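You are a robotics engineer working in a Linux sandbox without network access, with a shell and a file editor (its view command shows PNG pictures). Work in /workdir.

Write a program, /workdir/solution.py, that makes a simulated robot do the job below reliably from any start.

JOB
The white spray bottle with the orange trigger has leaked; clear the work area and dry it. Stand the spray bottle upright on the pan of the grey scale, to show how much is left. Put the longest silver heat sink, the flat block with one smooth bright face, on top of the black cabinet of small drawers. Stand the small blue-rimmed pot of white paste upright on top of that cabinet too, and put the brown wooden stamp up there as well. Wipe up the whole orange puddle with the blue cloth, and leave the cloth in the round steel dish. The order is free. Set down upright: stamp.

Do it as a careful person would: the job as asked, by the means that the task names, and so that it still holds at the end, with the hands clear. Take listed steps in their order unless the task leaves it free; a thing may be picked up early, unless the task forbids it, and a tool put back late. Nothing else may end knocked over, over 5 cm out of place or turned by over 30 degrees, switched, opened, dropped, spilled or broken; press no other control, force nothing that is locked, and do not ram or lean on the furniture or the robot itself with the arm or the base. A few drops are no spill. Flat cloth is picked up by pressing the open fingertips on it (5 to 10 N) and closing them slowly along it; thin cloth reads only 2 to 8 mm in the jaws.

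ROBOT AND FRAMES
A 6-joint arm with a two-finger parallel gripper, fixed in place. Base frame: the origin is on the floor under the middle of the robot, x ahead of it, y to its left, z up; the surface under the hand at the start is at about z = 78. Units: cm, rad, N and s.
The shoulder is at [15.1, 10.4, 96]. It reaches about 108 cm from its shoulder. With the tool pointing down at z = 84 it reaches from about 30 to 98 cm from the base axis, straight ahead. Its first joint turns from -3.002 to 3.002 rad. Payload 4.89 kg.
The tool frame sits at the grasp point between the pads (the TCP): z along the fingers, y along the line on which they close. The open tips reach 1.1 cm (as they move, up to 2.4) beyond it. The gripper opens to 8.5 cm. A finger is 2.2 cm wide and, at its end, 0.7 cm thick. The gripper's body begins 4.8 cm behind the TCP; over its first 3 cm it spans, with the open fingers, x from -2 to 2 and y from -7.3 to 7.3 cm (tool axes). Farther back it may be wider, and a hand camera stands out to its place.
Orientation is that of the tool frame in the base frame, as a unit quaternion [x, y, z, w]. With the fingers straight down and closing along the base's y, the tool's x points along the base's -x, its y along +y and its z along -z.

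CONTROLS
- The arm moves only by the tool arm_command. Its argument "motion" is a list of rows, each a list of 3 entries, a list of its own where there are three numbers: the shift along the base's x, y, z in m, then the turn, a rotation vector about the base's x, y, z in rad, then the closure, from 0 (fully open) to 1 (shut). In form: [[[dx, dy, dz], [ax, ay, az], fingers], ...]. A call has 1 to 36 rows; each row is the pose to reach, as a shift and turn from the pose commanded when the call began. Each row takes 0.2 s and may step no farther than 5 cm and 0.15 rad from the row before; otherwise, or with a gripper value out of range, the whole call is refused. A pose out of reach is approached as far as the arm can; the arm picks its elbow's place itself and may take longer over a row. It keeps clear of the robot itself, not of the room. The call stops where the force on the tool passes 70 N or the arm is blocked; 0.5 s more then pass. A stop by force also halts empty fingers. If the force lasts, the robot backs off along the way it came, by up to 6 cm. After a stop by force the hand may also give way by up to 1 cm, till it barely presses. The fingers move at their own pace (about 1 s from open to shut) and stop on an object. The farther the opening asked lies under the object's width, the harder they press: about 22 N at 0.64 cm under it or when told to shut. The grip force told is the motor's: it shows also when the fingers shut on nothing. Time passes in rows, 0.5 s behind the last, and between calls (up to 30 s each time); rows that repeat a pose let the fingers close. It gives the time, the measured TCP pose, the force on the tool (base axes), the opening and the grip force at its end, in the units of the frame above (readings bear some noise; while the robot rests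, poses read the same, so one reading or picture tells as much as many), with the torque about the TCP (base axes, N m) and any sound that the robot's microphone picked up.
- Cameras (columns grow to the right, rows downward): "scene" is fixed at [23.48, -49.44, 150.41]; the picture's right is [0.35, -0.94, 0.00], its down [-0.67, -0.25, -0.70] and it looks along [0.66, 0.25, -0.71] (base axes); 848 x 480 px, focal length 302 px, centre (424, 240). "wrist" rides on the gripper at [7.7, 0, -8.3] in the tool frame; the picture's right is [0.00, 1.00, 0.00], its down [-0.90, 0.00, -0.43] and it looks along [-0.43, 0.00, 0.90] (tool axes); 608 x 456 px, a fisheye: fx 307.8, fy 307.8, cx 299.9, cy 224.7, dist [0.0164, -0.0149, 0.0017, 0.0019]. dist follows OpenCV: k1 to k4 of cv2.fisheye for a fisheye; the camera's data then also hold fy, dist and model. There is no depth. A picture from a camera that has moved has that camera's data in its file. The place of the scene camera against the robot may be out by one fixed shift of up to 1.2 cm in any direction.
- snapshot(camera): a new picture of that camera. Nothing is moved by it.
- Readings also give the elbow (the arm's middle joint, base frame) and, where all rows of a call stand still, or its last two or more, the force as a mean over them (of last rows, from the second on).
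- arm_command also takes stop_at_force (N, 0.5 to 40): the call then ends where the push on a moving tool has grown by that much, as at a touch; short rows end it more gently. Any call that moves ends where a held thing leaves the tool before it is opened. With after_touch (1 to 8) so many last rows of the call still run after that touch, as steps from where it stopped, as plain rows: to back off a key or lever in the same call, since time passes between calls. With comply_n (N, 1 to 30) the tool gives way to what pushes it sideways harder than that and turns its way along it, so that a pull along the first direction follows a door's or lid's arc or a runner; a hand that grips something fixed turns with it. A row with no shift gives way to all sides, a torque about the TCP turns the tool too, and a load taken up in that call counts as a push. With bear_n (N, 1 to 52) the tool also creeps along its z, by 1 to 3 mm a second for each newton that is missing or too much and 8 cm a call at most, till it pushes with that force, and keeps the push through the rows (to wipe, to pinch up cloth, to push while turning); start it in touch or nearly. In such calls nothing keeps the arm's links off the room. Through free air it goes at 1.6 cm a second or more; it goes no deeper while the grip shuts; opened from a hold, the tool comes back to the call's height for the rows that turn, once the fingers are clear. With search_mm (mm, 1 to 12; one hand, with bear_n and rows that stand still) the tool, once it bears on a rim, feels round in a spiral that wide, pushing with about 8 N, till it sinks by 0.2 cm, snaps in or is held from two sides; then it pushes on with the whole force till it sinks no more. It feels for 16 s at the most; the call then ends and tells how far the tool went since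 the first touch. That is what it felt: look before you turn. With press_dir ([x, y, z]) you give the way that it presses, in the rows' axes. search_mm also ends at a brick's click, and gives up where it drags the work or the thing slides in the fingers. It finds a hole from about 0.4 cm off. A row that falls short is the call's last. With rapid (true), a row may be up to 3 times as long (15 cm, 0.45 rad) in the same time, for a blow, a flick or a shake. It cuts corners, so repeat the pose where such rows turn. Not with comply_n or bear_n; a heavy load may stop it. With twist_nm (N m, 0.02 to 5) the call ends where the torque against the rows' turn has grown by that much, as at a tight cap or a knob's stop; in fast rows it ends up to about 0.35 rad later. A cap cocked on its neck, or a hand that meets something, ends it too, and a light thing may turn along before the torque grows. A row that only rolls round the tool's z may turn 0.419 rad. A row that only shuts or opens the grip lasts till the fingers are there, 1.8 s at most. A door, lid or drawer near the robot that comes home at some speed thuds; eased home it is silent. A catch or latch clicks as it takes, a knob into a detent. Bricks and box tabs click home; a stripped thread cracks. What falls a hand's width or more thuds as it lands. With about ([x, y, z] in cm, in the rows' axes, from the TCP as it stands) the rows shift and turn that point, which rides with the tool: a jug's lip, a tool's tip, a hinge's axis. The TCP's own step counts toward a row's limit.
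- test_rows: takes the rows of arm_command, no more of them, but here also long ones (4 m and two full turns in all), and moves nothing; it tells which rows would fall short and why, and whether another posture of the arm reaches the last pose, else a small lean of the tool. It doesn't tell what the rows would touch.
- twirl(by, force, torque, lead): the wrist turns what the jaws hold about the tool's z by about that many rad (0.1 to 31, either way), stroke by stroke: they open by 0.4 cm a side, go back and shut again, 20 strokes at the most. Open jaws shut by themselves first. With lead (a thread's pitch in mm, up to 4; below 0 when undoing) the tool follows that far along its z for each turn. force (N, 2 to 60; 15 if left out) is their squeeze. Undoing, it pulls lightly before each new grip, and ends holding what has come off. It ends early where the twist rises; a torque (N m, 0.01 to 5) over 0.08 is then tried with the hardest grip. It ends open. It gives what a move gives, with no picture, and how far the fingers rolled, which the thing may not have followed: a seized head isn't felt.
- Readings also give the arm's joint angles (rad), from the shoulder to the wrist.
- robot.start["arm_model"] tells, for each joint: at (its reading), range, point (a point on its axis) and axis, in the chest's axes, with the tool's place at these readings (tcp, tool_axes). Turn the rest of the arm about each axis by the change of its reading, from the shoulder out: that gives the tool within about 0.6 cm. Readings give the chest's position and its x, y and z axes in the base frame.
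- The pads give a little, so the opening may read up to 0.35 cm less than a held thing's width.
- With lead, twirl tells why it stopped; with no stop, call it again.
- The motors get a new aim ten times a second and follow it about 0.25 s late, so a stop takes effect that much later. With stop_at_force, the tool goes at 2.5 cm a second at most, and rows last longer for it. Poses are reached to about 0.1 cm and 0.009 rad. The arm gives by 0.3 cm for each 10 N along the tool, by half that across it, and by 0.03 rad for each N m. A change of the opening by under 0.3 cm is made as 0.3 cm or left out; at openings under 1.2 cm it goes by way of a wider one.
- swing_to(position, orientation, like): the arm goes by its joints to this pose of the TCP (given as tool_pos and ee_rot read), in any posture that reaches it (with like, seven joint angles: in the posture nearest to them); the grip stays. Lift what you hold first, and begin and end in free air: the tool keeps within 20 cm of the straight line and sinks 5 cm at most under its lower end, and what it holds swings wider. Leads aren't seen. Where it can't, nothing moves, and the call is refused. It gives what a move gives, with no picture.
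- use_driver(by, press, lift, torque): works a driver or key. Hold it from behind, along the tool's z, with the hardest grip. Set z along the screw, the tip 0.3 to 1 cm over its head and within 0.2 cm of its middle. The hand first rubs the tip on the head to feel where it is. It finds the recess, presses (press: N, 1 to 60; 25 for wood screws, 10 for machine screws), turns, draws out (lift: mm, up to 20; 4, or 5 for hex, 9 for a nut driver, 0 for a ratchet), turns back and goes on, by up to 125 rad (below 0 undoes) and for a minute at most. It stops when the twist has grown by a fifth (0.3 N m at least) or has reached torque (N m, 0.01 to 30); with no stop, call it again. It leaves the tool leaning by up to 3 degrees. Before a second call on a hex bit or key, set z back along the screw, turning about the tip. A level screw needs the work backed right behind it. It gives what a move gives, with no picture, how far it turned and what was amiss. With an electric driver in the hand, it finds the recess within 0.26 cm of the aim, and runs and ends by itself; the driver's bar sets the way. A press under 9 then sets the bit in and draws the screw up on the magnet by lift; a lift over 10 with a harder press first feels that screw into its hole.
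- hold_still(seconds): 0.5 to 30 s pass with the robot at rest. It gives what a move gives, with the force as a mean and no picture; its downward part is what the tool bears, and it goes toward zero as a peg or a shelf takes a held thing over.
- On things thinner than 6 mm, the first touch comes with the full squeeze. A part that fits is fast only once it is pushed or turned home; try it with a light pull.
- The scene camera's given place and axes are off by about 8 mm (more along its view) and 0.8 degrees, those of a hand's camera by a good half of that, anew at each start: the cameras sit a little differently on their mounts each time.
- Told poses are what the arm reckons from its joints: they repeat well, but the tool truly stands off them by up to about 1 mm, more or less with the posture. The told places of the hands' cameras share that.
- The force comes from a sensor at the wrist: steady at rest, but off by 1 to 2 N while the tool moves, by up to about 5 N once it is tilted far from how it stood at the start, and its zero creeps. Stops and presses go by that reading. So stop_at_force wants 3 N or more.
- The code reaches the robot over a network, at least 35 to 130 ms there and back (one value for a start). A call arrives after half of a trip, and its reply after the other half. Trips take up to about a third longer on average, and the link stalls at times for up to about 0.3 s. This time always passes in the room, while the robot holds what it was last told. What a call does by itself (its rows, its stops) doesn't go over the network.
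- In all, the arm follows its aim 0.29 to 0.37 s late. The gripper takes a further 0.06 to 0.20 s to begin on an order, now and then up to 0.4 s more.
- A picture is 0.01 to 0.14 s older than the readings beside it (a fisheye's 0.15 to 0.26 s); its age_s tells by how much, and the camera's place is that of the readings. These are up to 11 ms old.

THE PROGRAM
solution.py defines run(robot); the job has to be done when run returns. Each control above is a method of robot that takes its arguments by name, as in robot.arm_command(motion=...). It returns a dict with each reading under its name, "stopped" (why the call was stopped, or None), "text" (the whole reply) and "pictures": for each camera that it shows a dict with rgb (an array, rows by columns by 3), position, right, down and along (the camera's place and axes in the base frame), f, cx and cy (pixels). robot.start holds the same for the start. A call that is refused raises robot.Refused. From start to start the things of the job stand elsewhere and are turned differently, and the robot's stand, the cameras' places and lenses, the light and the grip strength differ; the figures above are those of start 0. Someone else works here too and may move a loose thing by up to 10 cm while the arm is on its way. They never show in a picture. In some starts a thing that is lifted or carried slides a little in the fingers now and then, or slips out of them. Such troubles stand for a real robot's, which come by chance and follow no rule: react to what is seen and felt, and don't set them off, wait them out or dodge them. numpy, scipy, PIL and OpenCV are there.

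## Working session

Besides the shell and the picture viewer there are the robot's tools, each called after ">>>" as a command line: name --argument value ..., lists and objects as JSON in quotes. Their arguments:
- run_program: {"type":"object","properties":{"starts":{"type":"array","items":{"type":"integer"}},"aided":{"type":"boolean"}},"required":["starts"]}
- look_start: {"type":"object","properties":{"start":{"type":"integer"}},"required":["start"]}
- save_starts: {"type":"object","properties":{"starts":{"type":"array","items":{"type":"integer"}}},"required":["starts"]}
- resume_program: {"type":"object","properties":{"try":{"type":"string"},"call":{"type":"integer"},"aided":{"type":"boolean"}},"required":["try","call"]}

Start 0 reads:
time_s: 0.0
tool_pos: [37.53, -9.88, 129.61]
ee_rot: [0.0, 1.0, 0.0, 0.0]
force: [0.0, 0.0, 0.0]
ft_torque: [0.0, 0.0, 0.0]
finger_gap: 8.53
grasp_force: 0.0
joint angles: [-0.721, -0.353, 0.0, 1.449, 1.096, 1.571, -0.721]
elbow: [-4.52, 10.19, 135.91]
chest position: [-0.0, 0.02, 95.98]
chest axes: [[1.0, 0.0, 0.0], [0.0, 1.0, 0.0], [0.0, 0.0, 1.0]]
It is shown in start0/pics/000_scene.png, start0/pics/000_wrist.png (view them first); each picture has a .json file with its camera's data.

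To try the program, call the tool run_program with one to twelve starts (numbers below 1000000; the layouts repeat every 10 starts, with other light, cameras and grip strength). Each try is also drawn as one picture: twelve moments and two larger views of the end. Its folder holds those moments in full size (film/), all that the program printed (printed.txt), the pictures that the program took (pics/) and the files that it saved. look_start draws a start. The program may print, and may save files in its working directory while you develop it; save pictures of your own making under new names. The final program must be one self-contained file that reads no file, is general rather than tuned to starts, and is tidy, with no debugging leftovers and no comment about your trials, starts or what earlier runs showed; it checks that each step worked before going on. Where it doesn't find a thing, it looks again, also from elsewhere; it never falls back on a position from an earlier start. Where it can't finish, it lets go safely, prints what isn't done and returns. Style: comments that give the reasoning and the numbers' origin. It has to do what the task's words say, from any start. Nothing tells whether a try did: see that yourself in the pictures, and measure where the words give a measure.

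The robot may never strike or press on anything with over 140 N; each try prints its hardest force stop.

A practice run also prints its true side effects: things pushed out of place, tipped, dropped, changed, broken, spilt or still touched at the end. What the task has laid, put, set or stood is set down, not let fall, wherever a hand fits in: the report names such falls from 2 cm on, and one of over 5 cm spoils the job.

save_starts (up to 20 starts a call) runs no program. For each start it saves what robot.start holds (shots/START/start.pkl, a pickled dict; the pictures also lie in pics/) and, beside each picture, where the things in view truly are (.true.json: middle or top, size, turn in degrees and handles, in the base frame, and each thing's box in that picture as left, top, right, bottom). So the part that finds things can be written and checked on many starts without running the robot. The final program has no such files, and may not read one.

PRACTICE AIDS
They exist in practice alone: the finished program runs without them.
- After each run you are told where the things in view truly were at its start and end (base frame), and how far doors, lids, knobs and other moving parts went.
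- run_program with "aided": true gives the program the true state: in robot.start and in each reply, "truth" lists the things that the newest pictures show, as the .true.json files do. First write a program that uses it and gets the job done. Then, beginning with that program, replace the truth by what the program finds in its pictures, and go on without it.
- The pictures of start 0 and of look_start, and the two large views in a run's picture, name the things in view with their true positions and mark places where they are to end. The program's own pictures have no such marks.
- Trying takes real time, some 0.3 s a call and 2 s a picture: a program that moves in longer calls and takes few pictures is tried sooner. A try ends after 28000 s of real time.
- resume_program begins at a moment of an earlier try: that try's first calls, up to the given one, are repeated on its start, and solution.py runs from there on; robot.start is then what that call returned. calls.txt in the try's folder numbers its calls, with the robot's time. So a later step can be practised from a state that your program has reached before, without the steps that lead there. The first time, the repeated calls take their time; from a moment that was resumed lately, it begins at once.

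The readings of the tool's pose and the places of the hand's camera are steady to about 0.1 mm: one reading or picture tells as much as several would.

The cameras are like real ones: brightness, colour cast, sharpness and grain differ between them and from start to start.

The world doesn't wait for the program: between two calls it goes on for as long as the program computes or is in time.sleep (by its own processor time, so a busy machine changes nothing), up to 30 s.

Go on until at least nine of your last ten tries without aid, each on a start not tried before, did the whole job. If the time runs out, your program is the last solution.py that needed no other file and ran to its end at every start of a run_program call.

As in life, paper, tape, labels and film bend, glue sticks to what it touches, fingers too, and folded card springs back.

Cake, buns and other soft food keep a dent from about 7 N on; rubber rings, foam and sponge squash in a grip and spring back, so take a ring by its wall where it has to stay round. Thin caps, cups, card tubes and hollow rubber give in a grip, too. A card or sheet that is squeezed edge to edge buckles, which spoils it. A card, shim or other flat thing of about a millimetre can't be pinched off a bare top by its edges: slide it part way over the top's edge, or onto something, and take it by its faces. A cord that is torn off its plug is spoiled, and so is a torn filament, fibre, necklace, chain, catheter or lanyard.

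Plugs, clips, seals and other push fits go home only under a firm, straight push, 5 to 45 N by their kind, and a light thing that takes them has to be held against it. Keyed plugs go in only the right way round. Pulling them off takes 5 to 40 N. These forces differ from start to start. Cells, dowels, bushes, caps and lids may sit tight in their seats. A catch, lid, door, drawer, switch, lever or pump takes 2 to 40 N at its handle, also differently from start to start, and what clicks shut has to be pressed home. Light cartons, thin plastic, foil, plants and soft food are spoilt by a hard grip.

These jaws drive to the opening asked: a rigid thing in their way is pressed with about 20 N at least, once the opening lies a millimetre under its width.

```bash
cd /workdir; ls -laR . | head -50; cat start0/pics/*.json; nproc; free -g; python3 -c "import cv2, scipy, numpy; print(cv2.__version__, scipy.__version__, numpy.__version__)"; pip list 2>/dev/null
```

```text
.:
total 16
drwxr-xr-x  4 agent agent 4096 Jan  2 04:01 .
drwxr-xr-x 22 root  root  4096 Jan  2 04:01 ..
drwxr-xr-x  2 agent agent 4096 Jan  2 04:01 pics
drwxr-xr-x  3 agent agent 4096 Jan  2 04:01 start0

./pics:
total 8
drwxr-xr-x 2 agent agent 4096 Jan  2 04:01 .
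drwxr-xr-x 4 agent agent 4096 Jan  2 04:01 ..

./start0:
total 12
drwxr-xr-x 3 agent agent 4096 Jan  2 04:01 .
drwxr-xr-x 4 agent agent 4096 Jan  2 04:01 ..
drwxr-xr-x 2 agent agent 4096 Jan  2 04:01 pics

./start0/pics:
total 1008
drwxr-xr-x 2 agent agent   4096 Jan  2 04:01 .
drwxr-xr-x 3 agent agent   4096 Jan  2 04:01 ..
-rw-r--r-- 1 agent agent    195 Jan  1  1970 000_scene.json
-rw-r--r-- 1 agent agent 682734 Jan  1  1970 000_scene.png
-rw-r--r-- 1 agent agent    270 Jan  1  1970 000_wrist.json
-rw-r--r-- 1 agent agent 330818 Jan  1  1970 000_wrist.png
{"position": [23.48, -49.44, 150.41], "right": [0.3514, -0.9362, 0.0], "down": [-0.665, -0.2496, -0.7039], "along": [0.659, 0.2473, -0.7103], "f": 302.4, "cx": 424.0, "cy": 240.0, "age_s": 0.046}{"position": [29.88, -9.82, 137.8], "right": [0.0003, 1.0, -0.0004], "down": [0.9029, -0.0001, 0.4298], "along": [0.4298, -0.0005, -0.9029], "f": 307.8, "cx": 299.9, "cy": 224.7, "fy": 307.8, "dist": [0.0164, -0.0149, 0.0017, 0.0019], "model": "fisheye", "age_s": 0.205}2
               total        used        free      shared  buff/cache   available
Mem:               3           0           3           0           0           3
Swap:              0           0           0
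4.12.0 1.16.1 2.3.5
```

View /workdir/start0/pics/000_scene.png

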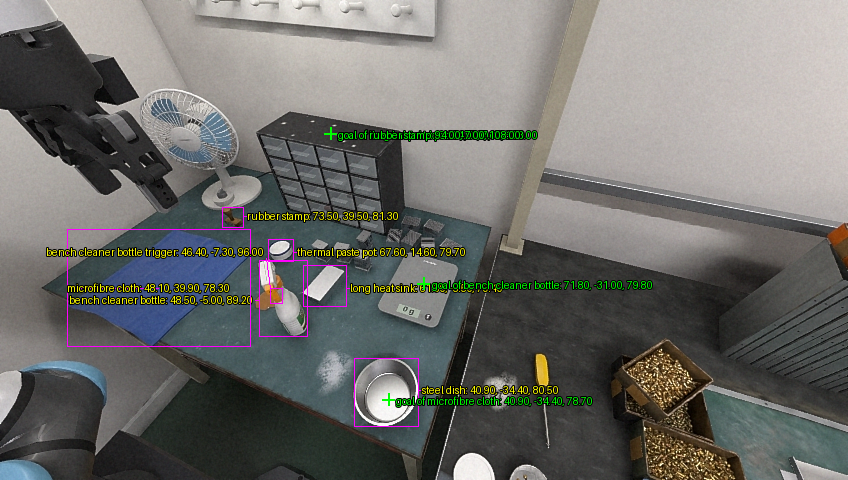

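View /workdir/start0/pics/000_wrist.png

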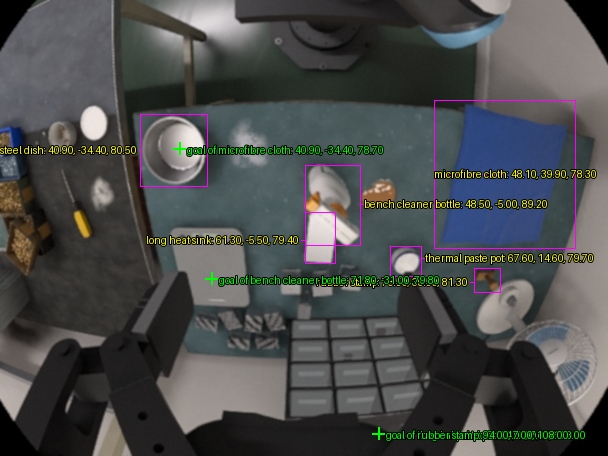

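>>> save_starts --starts '[0,1,2,3,4,5,6,7,8,9,10,11,12,13,14,15,16,17,18,19]'

```text
shots/0: start.pkl, pics/000_scene.true.json, pics/000_wrist.true.json
shots/1: start.pkl, pics/000_scene.true.json, pics/000_wrist.true.json
shots/2: start.pkl, pics/000_scene.true.json, pics/000_wrist.true.json
shots/3: start.pkl, pics/000_scene.true.json, pics/000_wrist.true.json
shots/4: start.pkl, pics/000_scene.true.json, pics/000_wrist.true.json
shots/5: start.pkl, pics/000_scene.true.json, pics/000_wrist.true.json
shots/6: start.pkl, pics/000_scene.true.json, pics/000_wrist.true.json
shots/7: start.pkl, pics/000_scene.true.json, pics/000_wrist.true.json
shots/8: start.pkl, pics/000_scene.true.json, pics/000_wrist.true.json
shots/9: start.pkl, pics/000_scene.true.json, pics/000_wrist.true.json
shots/10: start.pkl, pics/000_scene.true.json, pics/000_wrist.true.json
shots/11: start.pkl, pics/000_scene.true.json, pics/000_wrist.true.json
shots/12: start.pkl, pics/000_scene.true.json, pics/000_wrist.true.json
shots/13: start.pkl, pics/000_scene.true.json, pics/000_wrist.true.json
shots/14: start.pkl, pics/000_scene.true.json, pics/000_wrist.true.json
shots/15: start.pkl, pics/000_scene.true.json, pics/000_wrist.true.json
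shots/16: start.pkl, pics/000_scene.true.json, pics/000_wrist.true.json
shots/17: start.pkl, pics/000_scene.true.json, pics/000_wrist.true.json
shots/18: start.pkl, pics/000_scene.true.json, pics/000_wrist.true.json
shots/19: start.pkl, pics/000_scene.true.json, pics/000_wrist.true.json
```

```bash
cd /workdir; ls -R shots | head -40; cat shots/0/pics/*.true.json
```

```text
shots:
0
1
10
11
12
13
14
15
16
17
18
19
2
3
4
5
6
7
8
9

shots/0:
pics
start.pkl

shots/0/pics:
000_scene.json
000_scene.png
000_scene.true.json
000_wrist.json
000_wrist.png
000_wrist.true.json

shots/1:
pics
start.pkl

shots/1/pics:
000_scene.json
{"time_s": 0.0, "things": [{"name": "bench cleaner bottle", "centre": [48.5, -5.0, 89.2], "size": [9.9, 5.2, 22.5], "yaw": 47.0, "tilt": 0, "foot_top_z": [78.0, 100.5], "box": [259, 260, 307, 336]}, {"name": "parts scale pan", "top": [71.8, -31.0, 79.8], "size": [14.6, 14.0], "yaw": -90.0}, {"name": "long heat sink", "centre": [61.3, -5.5, 79.4], "size": [11.1, 5.8, 2.8], "yaw": -5.0, "tilt": 0, "foot_top_z": [78.0, 80.8], "box": [303, 265, 346, 306]}, {"name": "small parts cabinet top", "top": [94.0, 7.0, 108.0], "size": [38.8, 14.8], "yaw": -90.0}, {"name": "thermal paste pot", "centre": [67.6, 14.6, 79.7], "size": [6.4, 6.4, 3.4], "yaw": 129.0, "tilt": 0, "foot_top_z": [78.0, 81.4], "box": [268, 239, 293, 261]}, {"name": "rubber stamp", "centre": [73.5, 39.5, 81.3], "size": [5.4, 2.6, 6.6], "yaw": -90.0, "tilt": 0, "foot_top_z": [78.0, 84.6], "box": [222, 207, 243, 227]}, {"name": "microfibre cloth", "centre": [48.1, 39.9, 78.3], "corners": [[63.6, 23.7, 78.3], [63.8, 56.0, 78.5], [31.6, 56.9, 78.3], [31.3, 24.5, 78.4]], "top_z": 78.6, "own_corners": [[31.6, 56.9, 78.3], [31.3, 24.5, 78.4], [63.6, 23.7, 78.3], [63.8, 56.0, 78.5]], "lies_open": 1.0, "box":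 [67, 229, 250, 346]}, {"name": "steel dish", "centre": [40.9, -34.4, 80.5], "size": [13.4, 13.1, 5.0], "yaw": -131.0, "tilt": 0, "foot_top_z": [78.0, 83.0], "box": [354, 358, 418, 426]}, {"name": "bench cleaner bottle trigger", "centre": [46.4, -7.3, 96.0], "handles": [[46.0, -7.8, 95.5]], "moves": "turns", "axis": [0.73, -0.68, 0.0], "pivot": [46.7, -7.0, 98.3], "now": -0.0, "shut_open": [0.0, 20.0], "box": [270, 288, 282, 303]}]}{"time_s": 0.0, "things": [{"name": "bench cleaner bottle", "centre": [48.5, -5.0, 89.2], "size": [9.9, 5.2, 22.5], "yaw": 47.0, "tilt": 0, "foot_top_z": [78.0, 100.5], "box": [305, 165, 360, 245]}, {"name": "parts scale pan", "top": [71.8, -31.0, 79.8], "size": [14.6, 14.0], "yaw": -90.0}, {"name": "long heat sink", "centre": [61.3, -5.5, 79.4], "size": [11.1, 5.8, 2.8], "yaw": -5.0, "tilt": 0, "foot_top_z": [78.0, 80.8], "box": [305, 212, 335, 263]}, {"name": "small parts cabinet top", "top": [94.0, 7.0, 108.0], "size": [38.8, 14.8], "yaw": -90.0}, {"name": "thermal paste pot", "centre": [67.6, 14.6, 79.7], "size": [6.4, 6.4, 3.4], "yaw": 129.0, "tilt": 0, "foot_top_z": [78.0, 81.4], "box": [390, 246, 421, 276]}, {"name": "rubber stamp", "centre": [73.5, 39.5, 81.3], "size": [5.4, 2.6, 6.6], "yaw": -90.0, "tilt": 0, "foot_top_z": [78.0, 84.6], "box": [474, 268, 500, 292]}, {"name": "microfibre cloth", "centre": [48.1, 39.9, 78.3], "corners": [[63.6, 23.7, 78.3], [63.8, 56.0, 78.5], [31.6, 56.9, 78.3], [31.3, 24.5, 78.4]], "top_z": 78.6, "own_corners": [[31.6, 56.9, 78.3], [31.3, 24.5, 78.4], [63.6, 23.7, 78.3], [63.8, 56.0, 78.5]], "lies_open": 1.0, "box": [434, 100, 575, 248]}, {"name": "steel dish", "centre": [40.9, -34.4, 80.5], "size": [13.4, 13.1, 5.0], "yaw": -131.0, "tilt": 0, "foot_top_z": [78.0, 83.0], "box": [140, 114, 207, 186]},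 {"name": "bench cleaner bottle trigger", "centre": [46.4, -7.3, 96.0], "handles": [[46.0, -7.8, 95.5]], "moves": "turns", "axis": [0.73, -0.68, 0.0], "pivot": [46.7, -7.0, 98.3], "now": -0.0, "shut_open": [0.0, 20.0]}]}
```

```bash
cd /workdir; cat > dump.py <<'E'
import json,pickle,sys,numpy as np
for s in range(20):
    d=pickle.load(open(f'shots/{s}/start.pkl','rb'))
    if s==0:
        print(d.keys()); print(d['arm_model']); print(d['text'])
    t=json.load(open(f'shots/{s}/pics/000_scene.true.json'))['things']
    t2=json.load(open(f'shots/{s}/pics/000_wrist.true.json'))['things']
    names=[x['name'] for x in t]
    t+= [x for x in t2 if x['name'] not in names]
    sc=d['pictures']['scene']
    print('---',s,d['tool_pos'],d['ee_rot'],d.get('chest position',d.get('chest_position')),sc['position'],sc['along'],sc['f'], d['pictures']['wrist']['f'])
    if s<11:
      for x in t:
        if 'trigger' in x['name']: continue
        print('  ',x['name'][:14],x.get('centre',x.get('top')),x.get('size',x.get('corners')),x.get('yaw'),x.get('tilt'),x.get('foot_top_z'))
E
python3 dump.py
```

```text
dict_keys(['stopped', 'text', 'time_s', 'tool_pos', 'ee_rot', 'force', 'ft_torque', 'finger_gap', 'grasp_force', 'joint angles', 'elbow', 'chest position', 'chest axes', 'pictures', 'arm_model'])
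{'at': [-0.72152, -0.35203, 0.0, 1.44793, 1.09554, 1.57062, -0.72152], 'range': [[-2.96706, 2.96706], [-1.65806, 1.95477], [0.0, 0.0], [0.03491, 2.86234], [-1.15192, 4.76475], [-2.96706, 2.96706], [-3.05433, 3.05433]], 'point': [[6.0, 0.0, 0.0], [15.12, 10.36, 0.0], [15.12, 10.36, 0.0], [-4.54, 10.21, 39.89], [21.63, -12.82, 57.82], [30.02, -3.29, 57.82], [37.53, -9.89, 47.81]], 'axis': [[0.0, 0.0, 1.0], [0.6605, 0.7508, 0.0], [0.0, 0.0, 0.0], [0.6605, 0.7508, 0.0], [-0.6605, -0.7508, 0.0], [-0.7508, 0.6605, 0.0004], [-0.0001, 0.0004, -1.0]], 'slides': [False, False, False, False, False, False, False], 'tcp': [37.53, -9.88, 33.61], 'tool_axes': [[-1.0, 0.0, 0.0001], [0.0, 1.0, 0.0004], [-0.0001, 0.0004, -1.0]]}
time_s: 0.0
tool_pos: [37.53, -9.88, 129.61]
ee_rot: [0.0, 1.0, 0.0, 0.0]
force: [0.0, 0.0, 0.0]
ft_torque: [0.0, 0.0, 0.0]
finger_gap: 8.53
grasp_force: 0.0
joint angles: [-0.721, -0.353, 0.0, 1.449, 1.096, 1.571, -0.721]
elbow: [-4.52, 10.19, 135.91]
chest position: [-0.0, 0.02, 95.98]
chest axes: [[1.0, 0.0, 0.0], [0.0, 1.0, 0.0], [0.0, 0.0, 1.0]]
--- 0 [37.53, -9.88, 129.61] [0.0, 1.0, 0.0, 0.0] [-0.0, 0.02, 95.98] [ 23.48 -49.44 150.41] [ 0.659   0.2473 -0.7103] 302.4 307.8
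   bench cleaner  [48.5, -5.0, 89.2] [9.9, 5.2, 22.5] 47.0 0 [78.0, 100.5]
   parts scale pa [71.8, -31.0, 79.8] [14.6, 14.0] -90.0 None None
   long heat sink [61.3, -5.5, 79.4] [11.1, 5.8, 2.8] -5.0 0 [78.0, 80.8]
   small parts ca [94.0, 7.0, 108.0] [38.8, 14.8] -90.0 None None
   thermal paste  [67.6, 14.6, 79.7] [6.4, 6.4, 3.4] 129.0 0 [78.0, 81.4]
   rubber stamp [73.5, 39.5, 81.3] [5.4, 2.6, 6.6] -90.0 0 [78.0, 84.6]
   microfibre clo [48.1, 39.9, 78.3] [[63.6, 23.7, 78.3], [63.8, 56.0, 78.5], [31.6, 56.9, 78.3], [31.3, 24.5, 78.4]] None None None
   steel dish [40.9, -34.4, 80.5] [13.4, 13.1, 5.0] -131.0 0 [78.0, 83.0]
--- 1 [38.66, 3.55, 131.64] [0.0, 1.0, 0.0, 0.0] [-0.0, 0.01, 96.0] [ 40.57 -63.49 134.43] [ 0.2517  0.6717 -0.6968] 257.4 307.8
   bench cleaner  [41.5, -11.3, 89.2] [9.9, 5.2, 22.5] -65.0 0 [78.0, 100.5]
   parts scale pa [71.8, -36.0, 79.8] [14.6, 14.0] -90.0 None None
   long heat sink [53.5, -12.8, 79.4] [11.1, 5.8, 2.8] 131.0 0 [78.0, 80.8]
   small parts ca [94.0, 2.0, 108.0] [38.8, 14.8] -90.0 None None
   thermal paste  [82.4, 18.0, 79.7] [6.4, 6.4, 3.4] -169.0 0 [78.0, 81.4]
   rubber stamp [73.5, 34.5, 81.3] [5.4, 2.6, 6.6] -90.0 0 [78.0, 84.6]
   microfibre clo [48.1, 34.9, 78.3] [[63.6, 18.7, 78.3], [63.8, 50.9, 78.5], [31.6, 51.8, 78.3], [31.3, 19.5, 78.4]] None None None
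   steel dish [39.6, -42.0, 80.5] [13.4, 13.1, 5.0] 101.0 0 [78.0, 83.0]
--- 2 [40.44, -36.75, 127.27] [0.0, 1.0, 0.0, 0.0] [-0.0, 0.01, 96.02] [ 40.57 -63.78 150.2 ] [ 0.2551  0.5434 -0.7998] 357.5 307.8
   bench cleaner  [31.4, -16.7, 89.2] [9.9, 5.2, 22.5] -46.0 0 [78.0, 100.5]
   parts scale pa [61.8, -36.0, 79.8] [14.6, 14.0] -90.0 None None
   long heat sink [48.4, -17.3, 79.4] [11.1, 5.8, 2.8] 163.0 0 [78.0, 80.8]
   small parts ca [84.0, 2.0, 108.0] [38.8, 14.8] -90.0 None None
   thermal paste  [65.0, 20.6, 79.7] [6.4, 6.4, 3.4] -136.0 0 [78.0, 81.4]
   rubber stamp [63.5, 34.5, 81.3] [5.4, 2.6, 6.6] -90.0 0 [78.0, 84.6]
   microfibre clo [38.1, 34.9, 78.3] [[53.6, 18.7, 78.3], [53.8, 51.0, 78.5], [21.6, 51.9, 78.3], [21.3, 19.5, 78.4]] None None None
   steel dish [31.6, -39.0, 80.5] [13.4, 13.1, 5.0] -86.0 0 [78.0, 83.0]
--- 3 [38.5, -4.77, 131.82] [0.0, 1.0, 0.0, 0.001] [0.0, -0.0, 96.0] [ 23.45 -49.5  150.37] [ 0.6466  0.2241 -0.7292] 257.4 307.8
   bench cleaner  [42.8, -23.4, 89.2] [9.9, 5.2, 22.5] 37.0 0 [78.0, 100.5]
   parts scale pa [71.8, -41.0, 79.8] [14.6, 14.0] -90.0 None None
   long heat sink [41.0, -9.5, 79.4] [11.1, 5.8, 2.8] 102.0 0 [78.0, 80.8]
   small parts ca [94.0, -3.0, 108.0] [38.8, 14.8] -90.0 None None
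   thermal paste  [82.5, 9.4, 79.7] [6.4, 6.4, 3.4] -92.0 0 [78.0, 81.4]
   rubber stamp [73.5, 29.5, 81.3] [5.4, 2.6, 6.6] -90.0 0 [78.0, 84.6]
   microfibre clo [48.1, 29.9, 78.3] [[63.6, 13.7, 78.3], [63.8, 46.0, 78.5], [31.6, 46.9, 78.3], [31.3, 14.5, 78.4]] None None None
   steel dish [42.5, -46.9, 80.5] [13.4, 13.1, 5.0] -170.0 0 [78.0, 83.0]
--- 4 [50.67, -2.84, 123.98] [0.0, 1.0, 0.0, 0.0] [-0.01, 0.01, 96.0] [  5.17 -63.29 150.55] [ 0.0754  0.7624 -0.6427] 333.5 307.8
   bench cleaner  [45.9, -17.8, 89.2] [9.9, 5.2, 22.5] 80.0 0 [78.0, 100.5]
   parts scale pa [71.8, -36.0, 79.8] [14.6, 14.0] -90.0 None None
   long heat sink [37.0, -13.2, 79.4] [11.1, 5.8, 2.8] -97.0 0 [78.0, 80.8]
   small parts ca [94.0, 2.0, 108.0] [38.8, 14.8] -90.0 None None
   thermal paste  [76.5, 16.9, 79.7] [6.4, 6.4, 3.4] -55.0 0 [78.0, 81.4]
   rubber stamp [73.5, 34.5, 81.3] [5.4, 2.6, 6.6] -90.0 0 [78.0, 84.6]
   microfibre clo [48.1, 34.9, 78.3] [[63.6, 18.7, 78.3], [63.8, 50.9, 78.5], [31.6, 51.8, 78.3], [31.3, 19.5, 78.4]] None None None
   steel dish [45.0, -33.7, 80.5] [13.4, 13.1, 5.0] -116.0 0 [78.0, 83.0]
--- 5 [32.93, 20.43, 135.58] [0.001, 1.0, 0.0, -0.001] [-0.02, -0.01, 96.01] [  6.9  -64.6  150.87] [ 0.8453  0.1746 -0.505 ] 257.4 307.8
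   bench cleaner  [40.9, -24.2, 89.2] [9.9, 5.2, 22.5] -3.0 0 [78.0, 100.5]
   parts scale pa [71.8, -41.0, 79.8] [14.6, 14.0] -90.0 None None
   long heat sink [59.9, -19.3, 79.4] [11.1, 5.8, 2.8] -94.0 0 [78.0, 80.8]
   small parts ca [94.0, -3.0, 108.0] [38.8, 14.8] -90.0 None None
   thermal paste  [72.9, 20.3, 79.7] [6.4, 6.4, 3.4] 104.0 0 [78.0, 81.4]
   rubber stamp [73.5, 29.5, 81.3] [5.4, 2.6, 6.6] -90.0 0 [78.0, 84.6]
   microfibre clo [48.1, 29.9, 78.3] [[63.6, 13.7, 78.3], [63.8, 45.9, 78.5], [31.6, 46.8, 78.3], [31.3, 14.5, 78.4]] None None None
   steel dish [48.0, -44.4, 80.5] [13.4, 13.1, 5.0] -24.0 0 [78.0, 83.0]
--- 6 [38.1, 7.41, 131.85] [0.001, 1.0, 0.0, 0.0] [-0.02, -0.0, 95.99] [ 39.7  -63.37 150.49] [-0.1349  0.7277 -0.6725] 280.0 307.8
   bench cleaner  [42.4, -14.2, 89.2] [9.9, 5.2, 22.5] -107.0 0 [78.0, 100.5]
   parts scale pa [71.8, -36.0, 79.8] [14.6, 14.0] -90.0 None None
   long heat sink [61.3, -4.3, 79.4] [11.1, 5.8, 2.8] -86.0 0 [78.0, 80.8]
   small parts ca [94.0, 2.0, 108.0] [38.8, 14.8] -90.0 None None
   thermal paste  [80.1, 7.1, 79.7] [6.4, 6.4, 3.4] -20.0 0 [78.0, 81.4]
   rubber stamp [73.5, 34.5, 81.3] [5.4, 2.6, 6.6] -90.0 0 [78.0, 84.6]
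   microfibre clo [48.1, 34.9, 78.3] [[63.6, 18.7, 78.3], [63.8, 50.9, 78.5], [31.6, 51.8, 78.3], [31.3, 19.5, 78.4]] None None None
   steel dish [42.2, -42.3, 80.5] [13.4, 13.1, 5.0] 118.0 0 [78.0, 83.0]
--- 7 [38.0, -8.04, 133.29] [0.0, 1.0, 0.0, 0.001] [-0.02, 0.0, 95.99] [ 22.54 -63.47 150.45] [ 0.2407  0.6842 -0.6885] 289.7 307.8
   bench cleaner  [31.1, -19.6, 89.2] [9.9, 5.2, 22.5] 58.0 0 [78.0, 100.5]
   parts scale pa [61.8, -36.0, 79.8] [14.6, 14.0] -90.0 None None
   long heat sink [43.6, -22.1, 79.4] [11.1, 5.8, 2.8] 168.0 0 [78.0, 80.8]
   small parts ca [84.0, 2.0, 108.0] [38.8, 14.8] -90.0 None None
   thermal paste  [39.1, 14.4, 79.7] [6.4, 6.4, 3.4] 7.0 0 [78.0, 81.4]
   rubber stamp [63.5, 34.5, 81.3] [5.4, 2.6, 6.6] -90.0 0 [78.0, 84.6]
   microfibre clo [38.1, 34.9, 78.3] [[53.6, 18.7, 78.3], [53.8, 51.0, 78.5], [21.6, 51.8, 78.3], [21.3, 19.5, 78.4]] None None None
   steel dish [33.7, -42.1, 80.5] [13.4, 13.1, 5.0] -154.0 0 [78.0, 83.0]
--- 8 [31.08, -23.23, 130.31] [0.001, 1.0, 0.0, 0.0] [-0.01, 0.01, 96.0] [ 23.32  49.6  150.22] [ 0.5837 -0.1789 -0.792 ] 257.4 307.8
   bench cleaner  [33.8, -23.0, 89.2] [9.9, 5.2, 22.5] 120.0 0 [78.0, 100.5]
   parts scale pa [66.8, -31.0, 79.8] [14.6, 14.0] -90.0 None None
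   long heat sink [56.1, -17.6, 79.4] [11.1, 5.8, 2.8] -8.0 0 [78.0, 80.8]
   small parts ca [89.0, 7.0, 108.0] [38.8, 14.8] -90.0 None None
   thermal paste  [74.4, 3.7, 79.7] [6.4, 6.4, 3.4] 13.0 0 [78.0, 81.4]
   rubber stamp [68.5, 39.5, 81.3] [5.4, 2.6, 6.6] -90.0 0 [78.0, 84.6]
   microfibre clo [43.1, 39.9, 78.3] [[58.6, 23.7, 78.3], [58.8, 56.0, 78.5], [26.6, 56.8, 78.3], [26.3, 24.5, 78.4]] None None None
   steel dish [37.9, -39.2, 80.5] [13.4, 13.1, 5.0] -163.0 0 [78.0, 83.0]
--- 9 [40.66, -16.69, 134.53] [0.0, 1.0, 0.0, -0.001] [-0.01, 0.02, 96.0] [  6.85 -50.02 150.72] [ 0.822  -0.0083 -0.5695] 257.4 307.8
   bench cleaner  [45.7, -16.0, 89.2] [9.9, 5.2, 22.5] -21.0 0 [78.0, 100.5]
   parts scale pa [71.8, -36.0, 79.8] [14.6, 14.0] -90.0 None None
   long heat sink [60.4, -15.0, 79.4] [11.1, 5.8, 2.8] 34.0 0 [78.0, 80.8]
   small parts ca [94.0, 2.0, 108.0] [38.8, 14.8] -90.0 None None
   thermal paste  [78.4, 8.1, 79.7] [6.4, 6.4, 3.4] -148.0 0 [78.0, 81.4]
   rubber stamp [73.5, 34.5, 81.3] [5.4, 2.6, 6.6] -90.0 0 [78.0, 84.6]
   microfibre clo [48.1, 34.9, 78.3] [[63.6, 18.7, 78.3], [63.8, 50.9, 78.5], [31.6, 51.8, 78.3], [31.3, 19.5, 78.4]] None None None
   steel dish [45.8, -43.5, 80.5] [13.4, 13.1, 5.0] 123.0 0 [78.0, 83.0]
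--- 10 [46.18, 10.75, 124.04] [0.0, 1.0, 0.0, 0.001] [0.0, -0.01, 96.01] [ 23.37 -49.26 150.39] [ 0.6111  0.3307 -0.7192] 314.2 307.8
   bench cleaner  [48.5, -5.0, 89.2] [9.9, 5.2, 22.5] 47.0 0 [78.0, 100.5]
   parts scale pa [71.8, -31.0, 79.8] [14.6, 14.0] -90.0 None None
   long heat sink [61.3, -5.5, 79.4] [11.1, 5.8, 2.8] -5.0 0 [78.0, 80.8]
   small parts ca [94.0, 7.0, 108.0] [38.8, 14.8] -90.0 None None
   thermal paste  [67.6, 14.6, 79.7] [6.4, 6.4, 3.4] 129.0 0 [78.0, 81.4]
   rubber stamp [73.5, 39.5, 81.3] [5.4, 2.6, 6.6] -90.0 0 [78.0, 84.6]
   microfibre clo [48.1, 39.9, 78.3] [[63.6, 23.7, 78.3], [63.8, 55.9, 78.5], [31.6, 56.8, 78.3], [31.3, 24.5, 78.4]] None None None
   steel dish [40.9, -34.4, 80.5] [13.4, 13.1, 5.0] -131.0 0 [78.0, 83.0]
--- 11 [34.86, 35.46, 123.97] [0.0, 1.0, 0.0, 0.0] [-0.01, 0.0, 96.0] [ 40.5  -48.81 150.16] [ 0.2214  0.5311 -0.8179] 257.4 307.8
--- 12 [32.55, -21.11, 130.37] [0.0, 1.0, 0.0, 0.0] [0.01, -0.02, 96.0] [ 40.18 -63.4  150.43] [ 0.0798  0.7091 -0.7005] 319.3 307.8
--- 13 [38.64, -27.51, 127.89] [0.0, 1.0, 0.0, 0.0] [-0.01, -0.01, 96.0] [ 40.61  48.85 150.17] [ 0.2706 -0.5133 -0.8144] 257.4 307.8
--- 14 [38.79, 0.14, 130.89] [0.0, 1.0, 0.0, -0.001] [0.01, 0.0, 96.0] [  6.82 -49.32 134.87] [ 0.8117  0.3011 -0.5005] 277.1 307.8
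--- 15 [36.81, 12.31, 133.79] [0.0, 1.0, 0.0, 0.0] [-0.02, -0.01, 95.99] [ 23.43 -49.49 150.34] [ 0.6382  0.2266 -0.7358] 257.4 307.8
--- 16 [29.1, 25.69, 135.65] [0.0, 1.0, 0.0, 0.0] [0.0, -0.0, 96.0] [ 39.52 -63.34 150.56] [-0.2126  0.7374 -0.6411] 257.4 307.8
--- 17 [37.84, -8.93, 132.99] [0.0, 1.0, -0.001, -0.002] [-0.01, 0.01, 96.01] [ 39.86 -63.45 134.37] [-0.0609  0.6873 -0.7238] 257.4 307.8
--- 18 [34.2, -18.38, 129.01] [0.0, 1.0, 0.0, 0.0] [0.0, -0.01, 96.0] [ 40.66 -63.58 150.39] [ 0.2903  0.6323 -0.7183] 321.2 307.8
--- 19 [37.81, 8.61, 135.2] [0.001, 1.0, 0.0, 0.002] [0.01, -0.0, 96.01] [  6.19 -48.76 150.55] [ 0.5289  0.5541 -0.6428] 304.6 307.8
```

```bash
cd /workdir; mkdir -p v; cat > mont.py <<'E'
import cv2,sys,numpy as np
def mont(files,cols,out,scale=1.0):
    ims=[cv2.imread(f) if isinstance(f,str) else f for f in files]
    h=max(i.shape[0] for i in ims); w=max(i.shape[1] for i in ims)
    rows=(len(ims)+cols-1)//cols
    M=np.zeros((rows*h,cols*w,3),np.uint8)
    for k,i in enumerate(ims):
        M[k//cols*h:k//cols*h+i.shape[0],k%cols*w:k%cols*w+i.shape[1]]=i
    if scale!=1: M=cv2.resize(M,None,fx=scale,fy=scale,interpolation=cv2.INTER_AREA if scale<1 else cv2.INTER_CUBIC)
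    cv2.imwrite(out,M)
if __name__=='__main__':
    mont(sys.argv[4:],int(sys.argv[2]),sys.argv[1],float(sys.argv[3]))
E
python3 mont.py v/w.png 3 1 shots/{1,2,3,4,5,6,7,8,9}/pics/000_wrist.png
python3 mont.py v/s.png 2 1 shots/{1,2,4,5,7,8}/pics/000_scene.png
```

```text
(no output)
```

View /workdir/v/w.png

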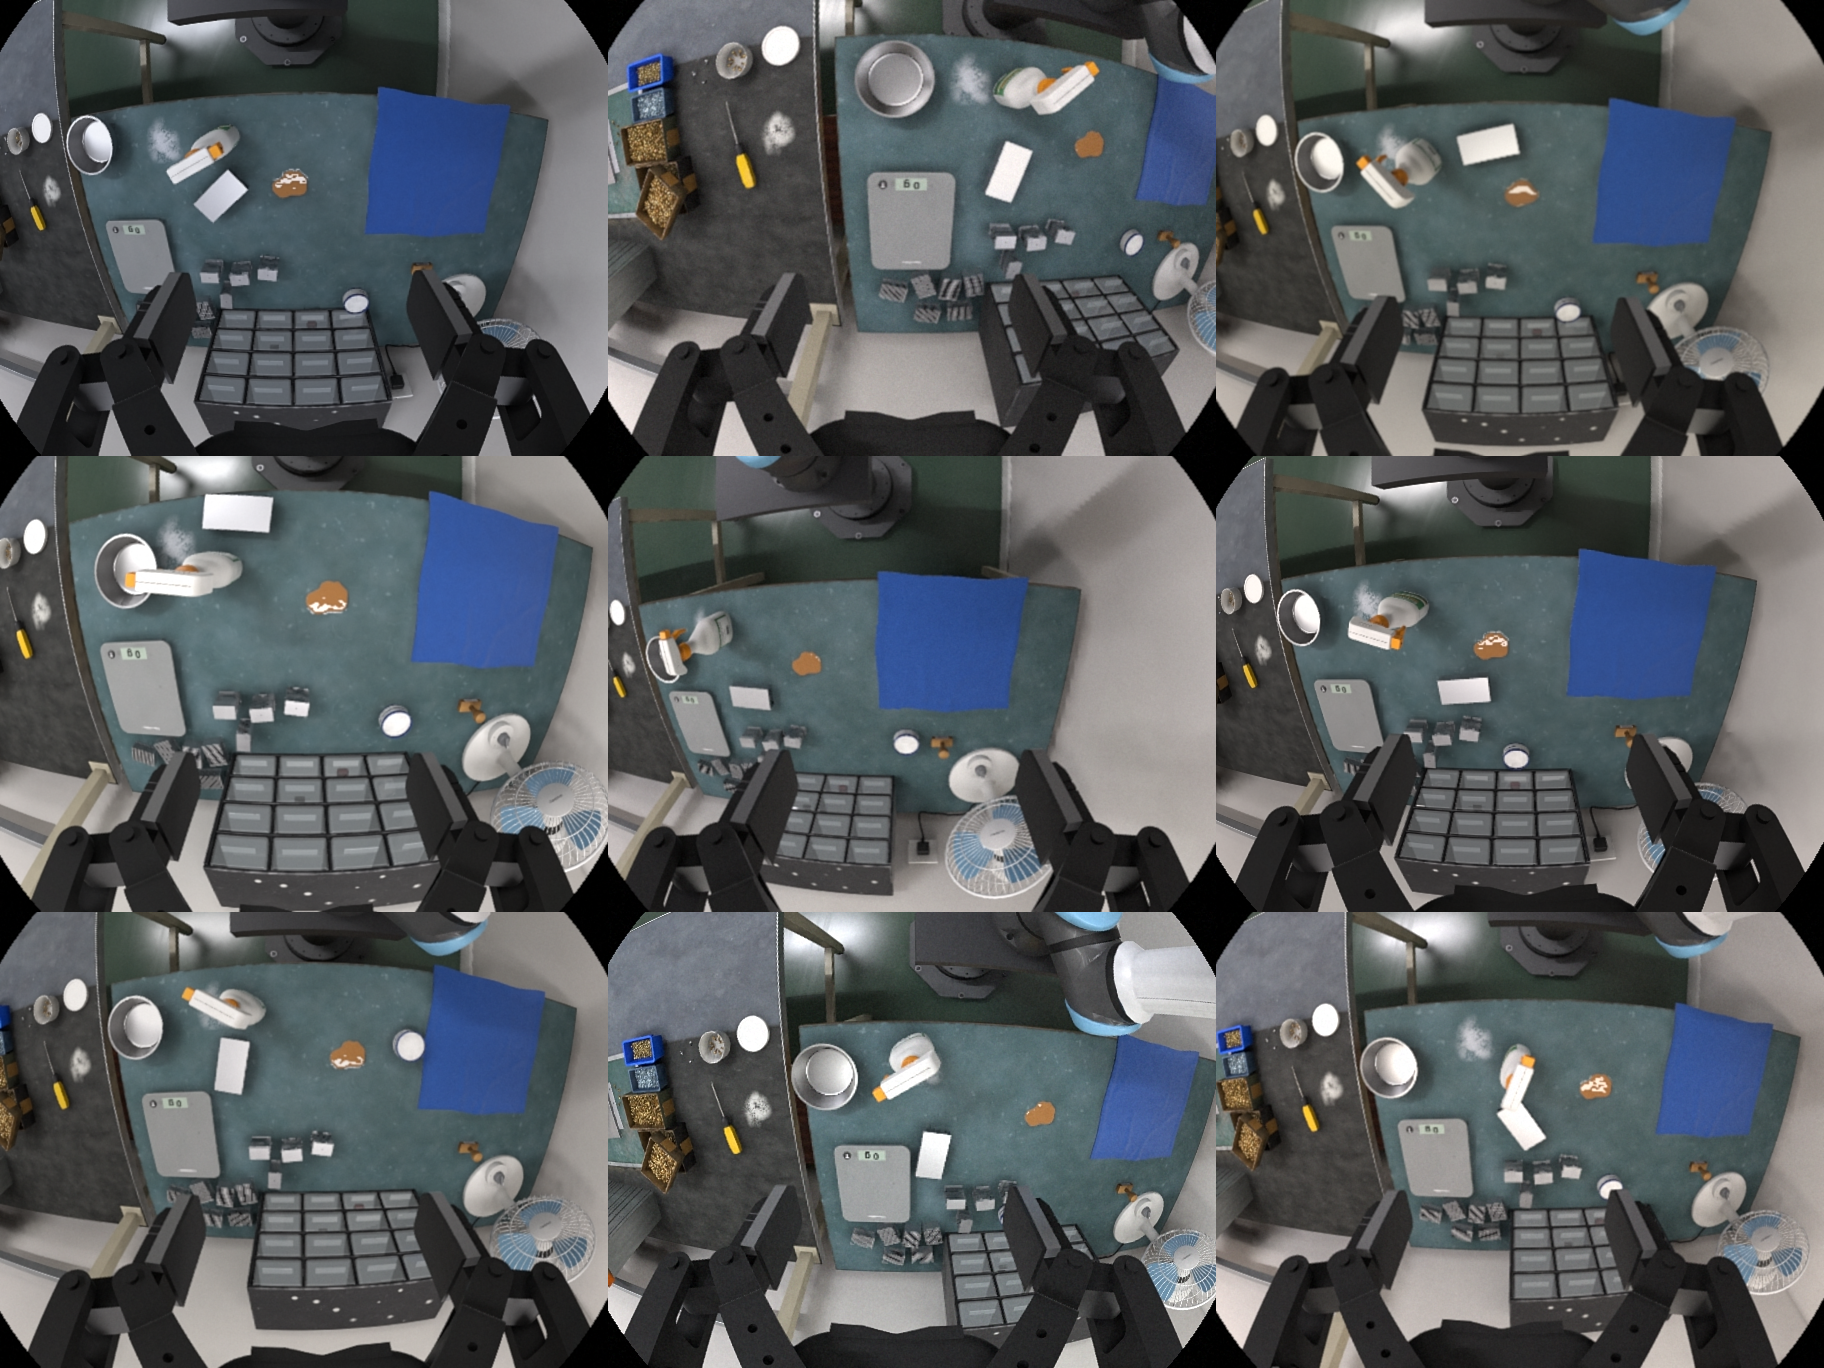

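View /workdir/v/s.png

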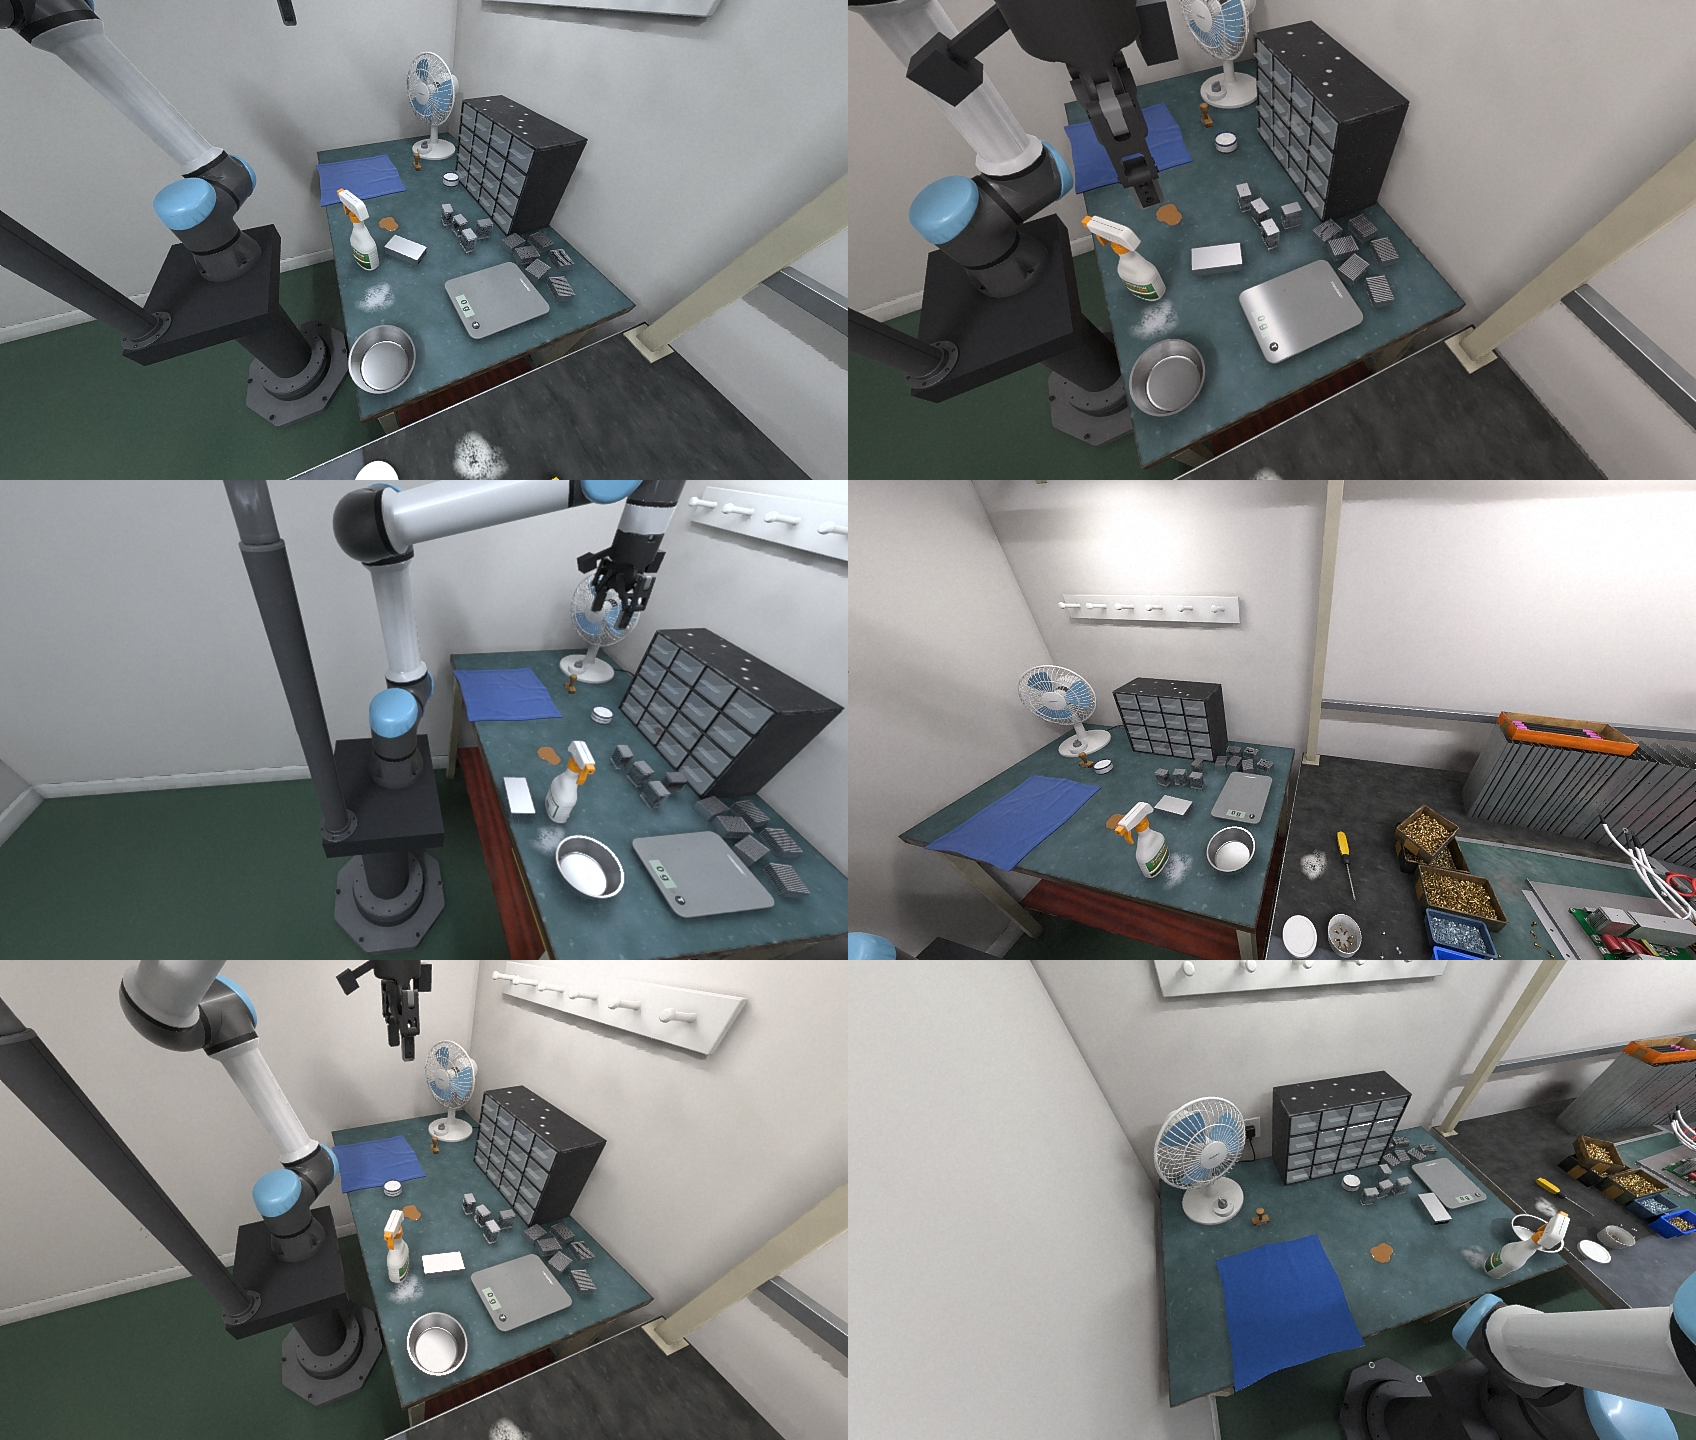

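```bash
cd /workdir; cat > lib0.py <<'E'
import numpy as np, cv2, pickle
from scipy.spatial.transform import Rotation as Rot
DOWN = Rot.from_quat([0,1,0,0])
def ori(yaw=0.0, lean=0.0):
    # yaw (deg) about vertical; lean (deg): fingers swing toward the heading
    return Rot.from_euler('z', yaw, degrees=True)*Rot.from_euler('y', -lean, degrees=True)*DOWN
class Arm:
    def __init__(s, robot):
        s.r=robot; s.last=robot.start; s.grip=0.0; s.n=0
    @property
    def p(s): return np.array(s.last['tool_pos'],float)
    @property
    def R(s): return Rot.from_quat(s.last['ee_rot'])
    def rows(s, wps, step=4.0, turn=0.13):
        p0,R0=s.p,s.R; rows=[]; p,R=p0,R0
        for q,Q in wps:
            q=np.array(q,float); rv=(Q*R.inv()).as_rotvec()
            n=max(1,int(np.ceil(max(np.linalg.norm(q-p)/step,np.linalg.norm(rv)/turn))))
            for k in range(1,n+1):
                rows.append((p+(q-p)*k/n, Rot.from_rotvec(rv*k/n)*R))
            p,R=q,Q
        return rows
    def go(s, q, Q=None, step=4.0, **kw):
        return s.path([(q,Q if Q is not None else s.R)],step,**kw)
    def path(s,wps,step=4.0,**kw):
        rows=s.rows(wps,step)
        while rows:
            ch,rows=rows[:36],rows[36:]
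            m=[[((p-s.p)/100).tolist(),(R*s.R.inv()).as_rotvec().tolist(),s.grip] for p,R in ch]
            s.last=s.r.arm_command(motion=m,**kw)
            if s.last['stopped']: print('stopped',s.last['stopped']); break
        return s.last
    def fingers(s,c):
        s.grip=c; s.last=s.r.arm_command(motion=[[[0,0,0],[0,0,0],c]]); return s.last
    def snap(s,cam='wrist'):
        r=s.r.snapshot(camera=cam); return r
E
cat lib0.py > solution.py; cat >> solution.py <<'E'
def run(robot):
    a=Arm(robot); log=[]
    T={t['name']:t for t in robot.start['truth']}
    print(T.keys())
    def sn(c='wrist'):
        r=a.snap(c); log.append(r); return r
    r=a.go([45,0,130],ori(0,0)); print(r['text']); print(r.keys(), r['pictures'].keys())
    r=sn(); print(r['text']); print({k:v for k,v in r['pictures']['wrist'].items() if k!='rgb'})
    a.go([60,0,130],ori(0,-20)); sn(); sn('scene')
    a.go([60,30,125],ori(0,0)); sn()
    a.go([60,-25,125],ori(0,0)); sn()
    a.go([80,5,125],ori(0,0)); sn();sn('scene')
    a.go([60,5,125],ori(90,0)); sn();sn('scene')
    a.go([60,30,115],ori(0,20)); 
    a.go([62,38,95],ori(0,20)); sn();sn('scene')
    a.go([60,30,115],ori(0,0)); 
    b=T['bench cleaner bottle']['centre']
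    a.go([b[0],b[1],115],ori(47,0)); a.go([b[0],b[1],107],ori(47,0)); sn()
    print(robot.test_rows(motion=[[[0.46,0.1,0.05],[0,0,0],0]])['text'])
    pickle.dump(log,open('log.pkl','wb'))
E
```

```text
(no output)
```

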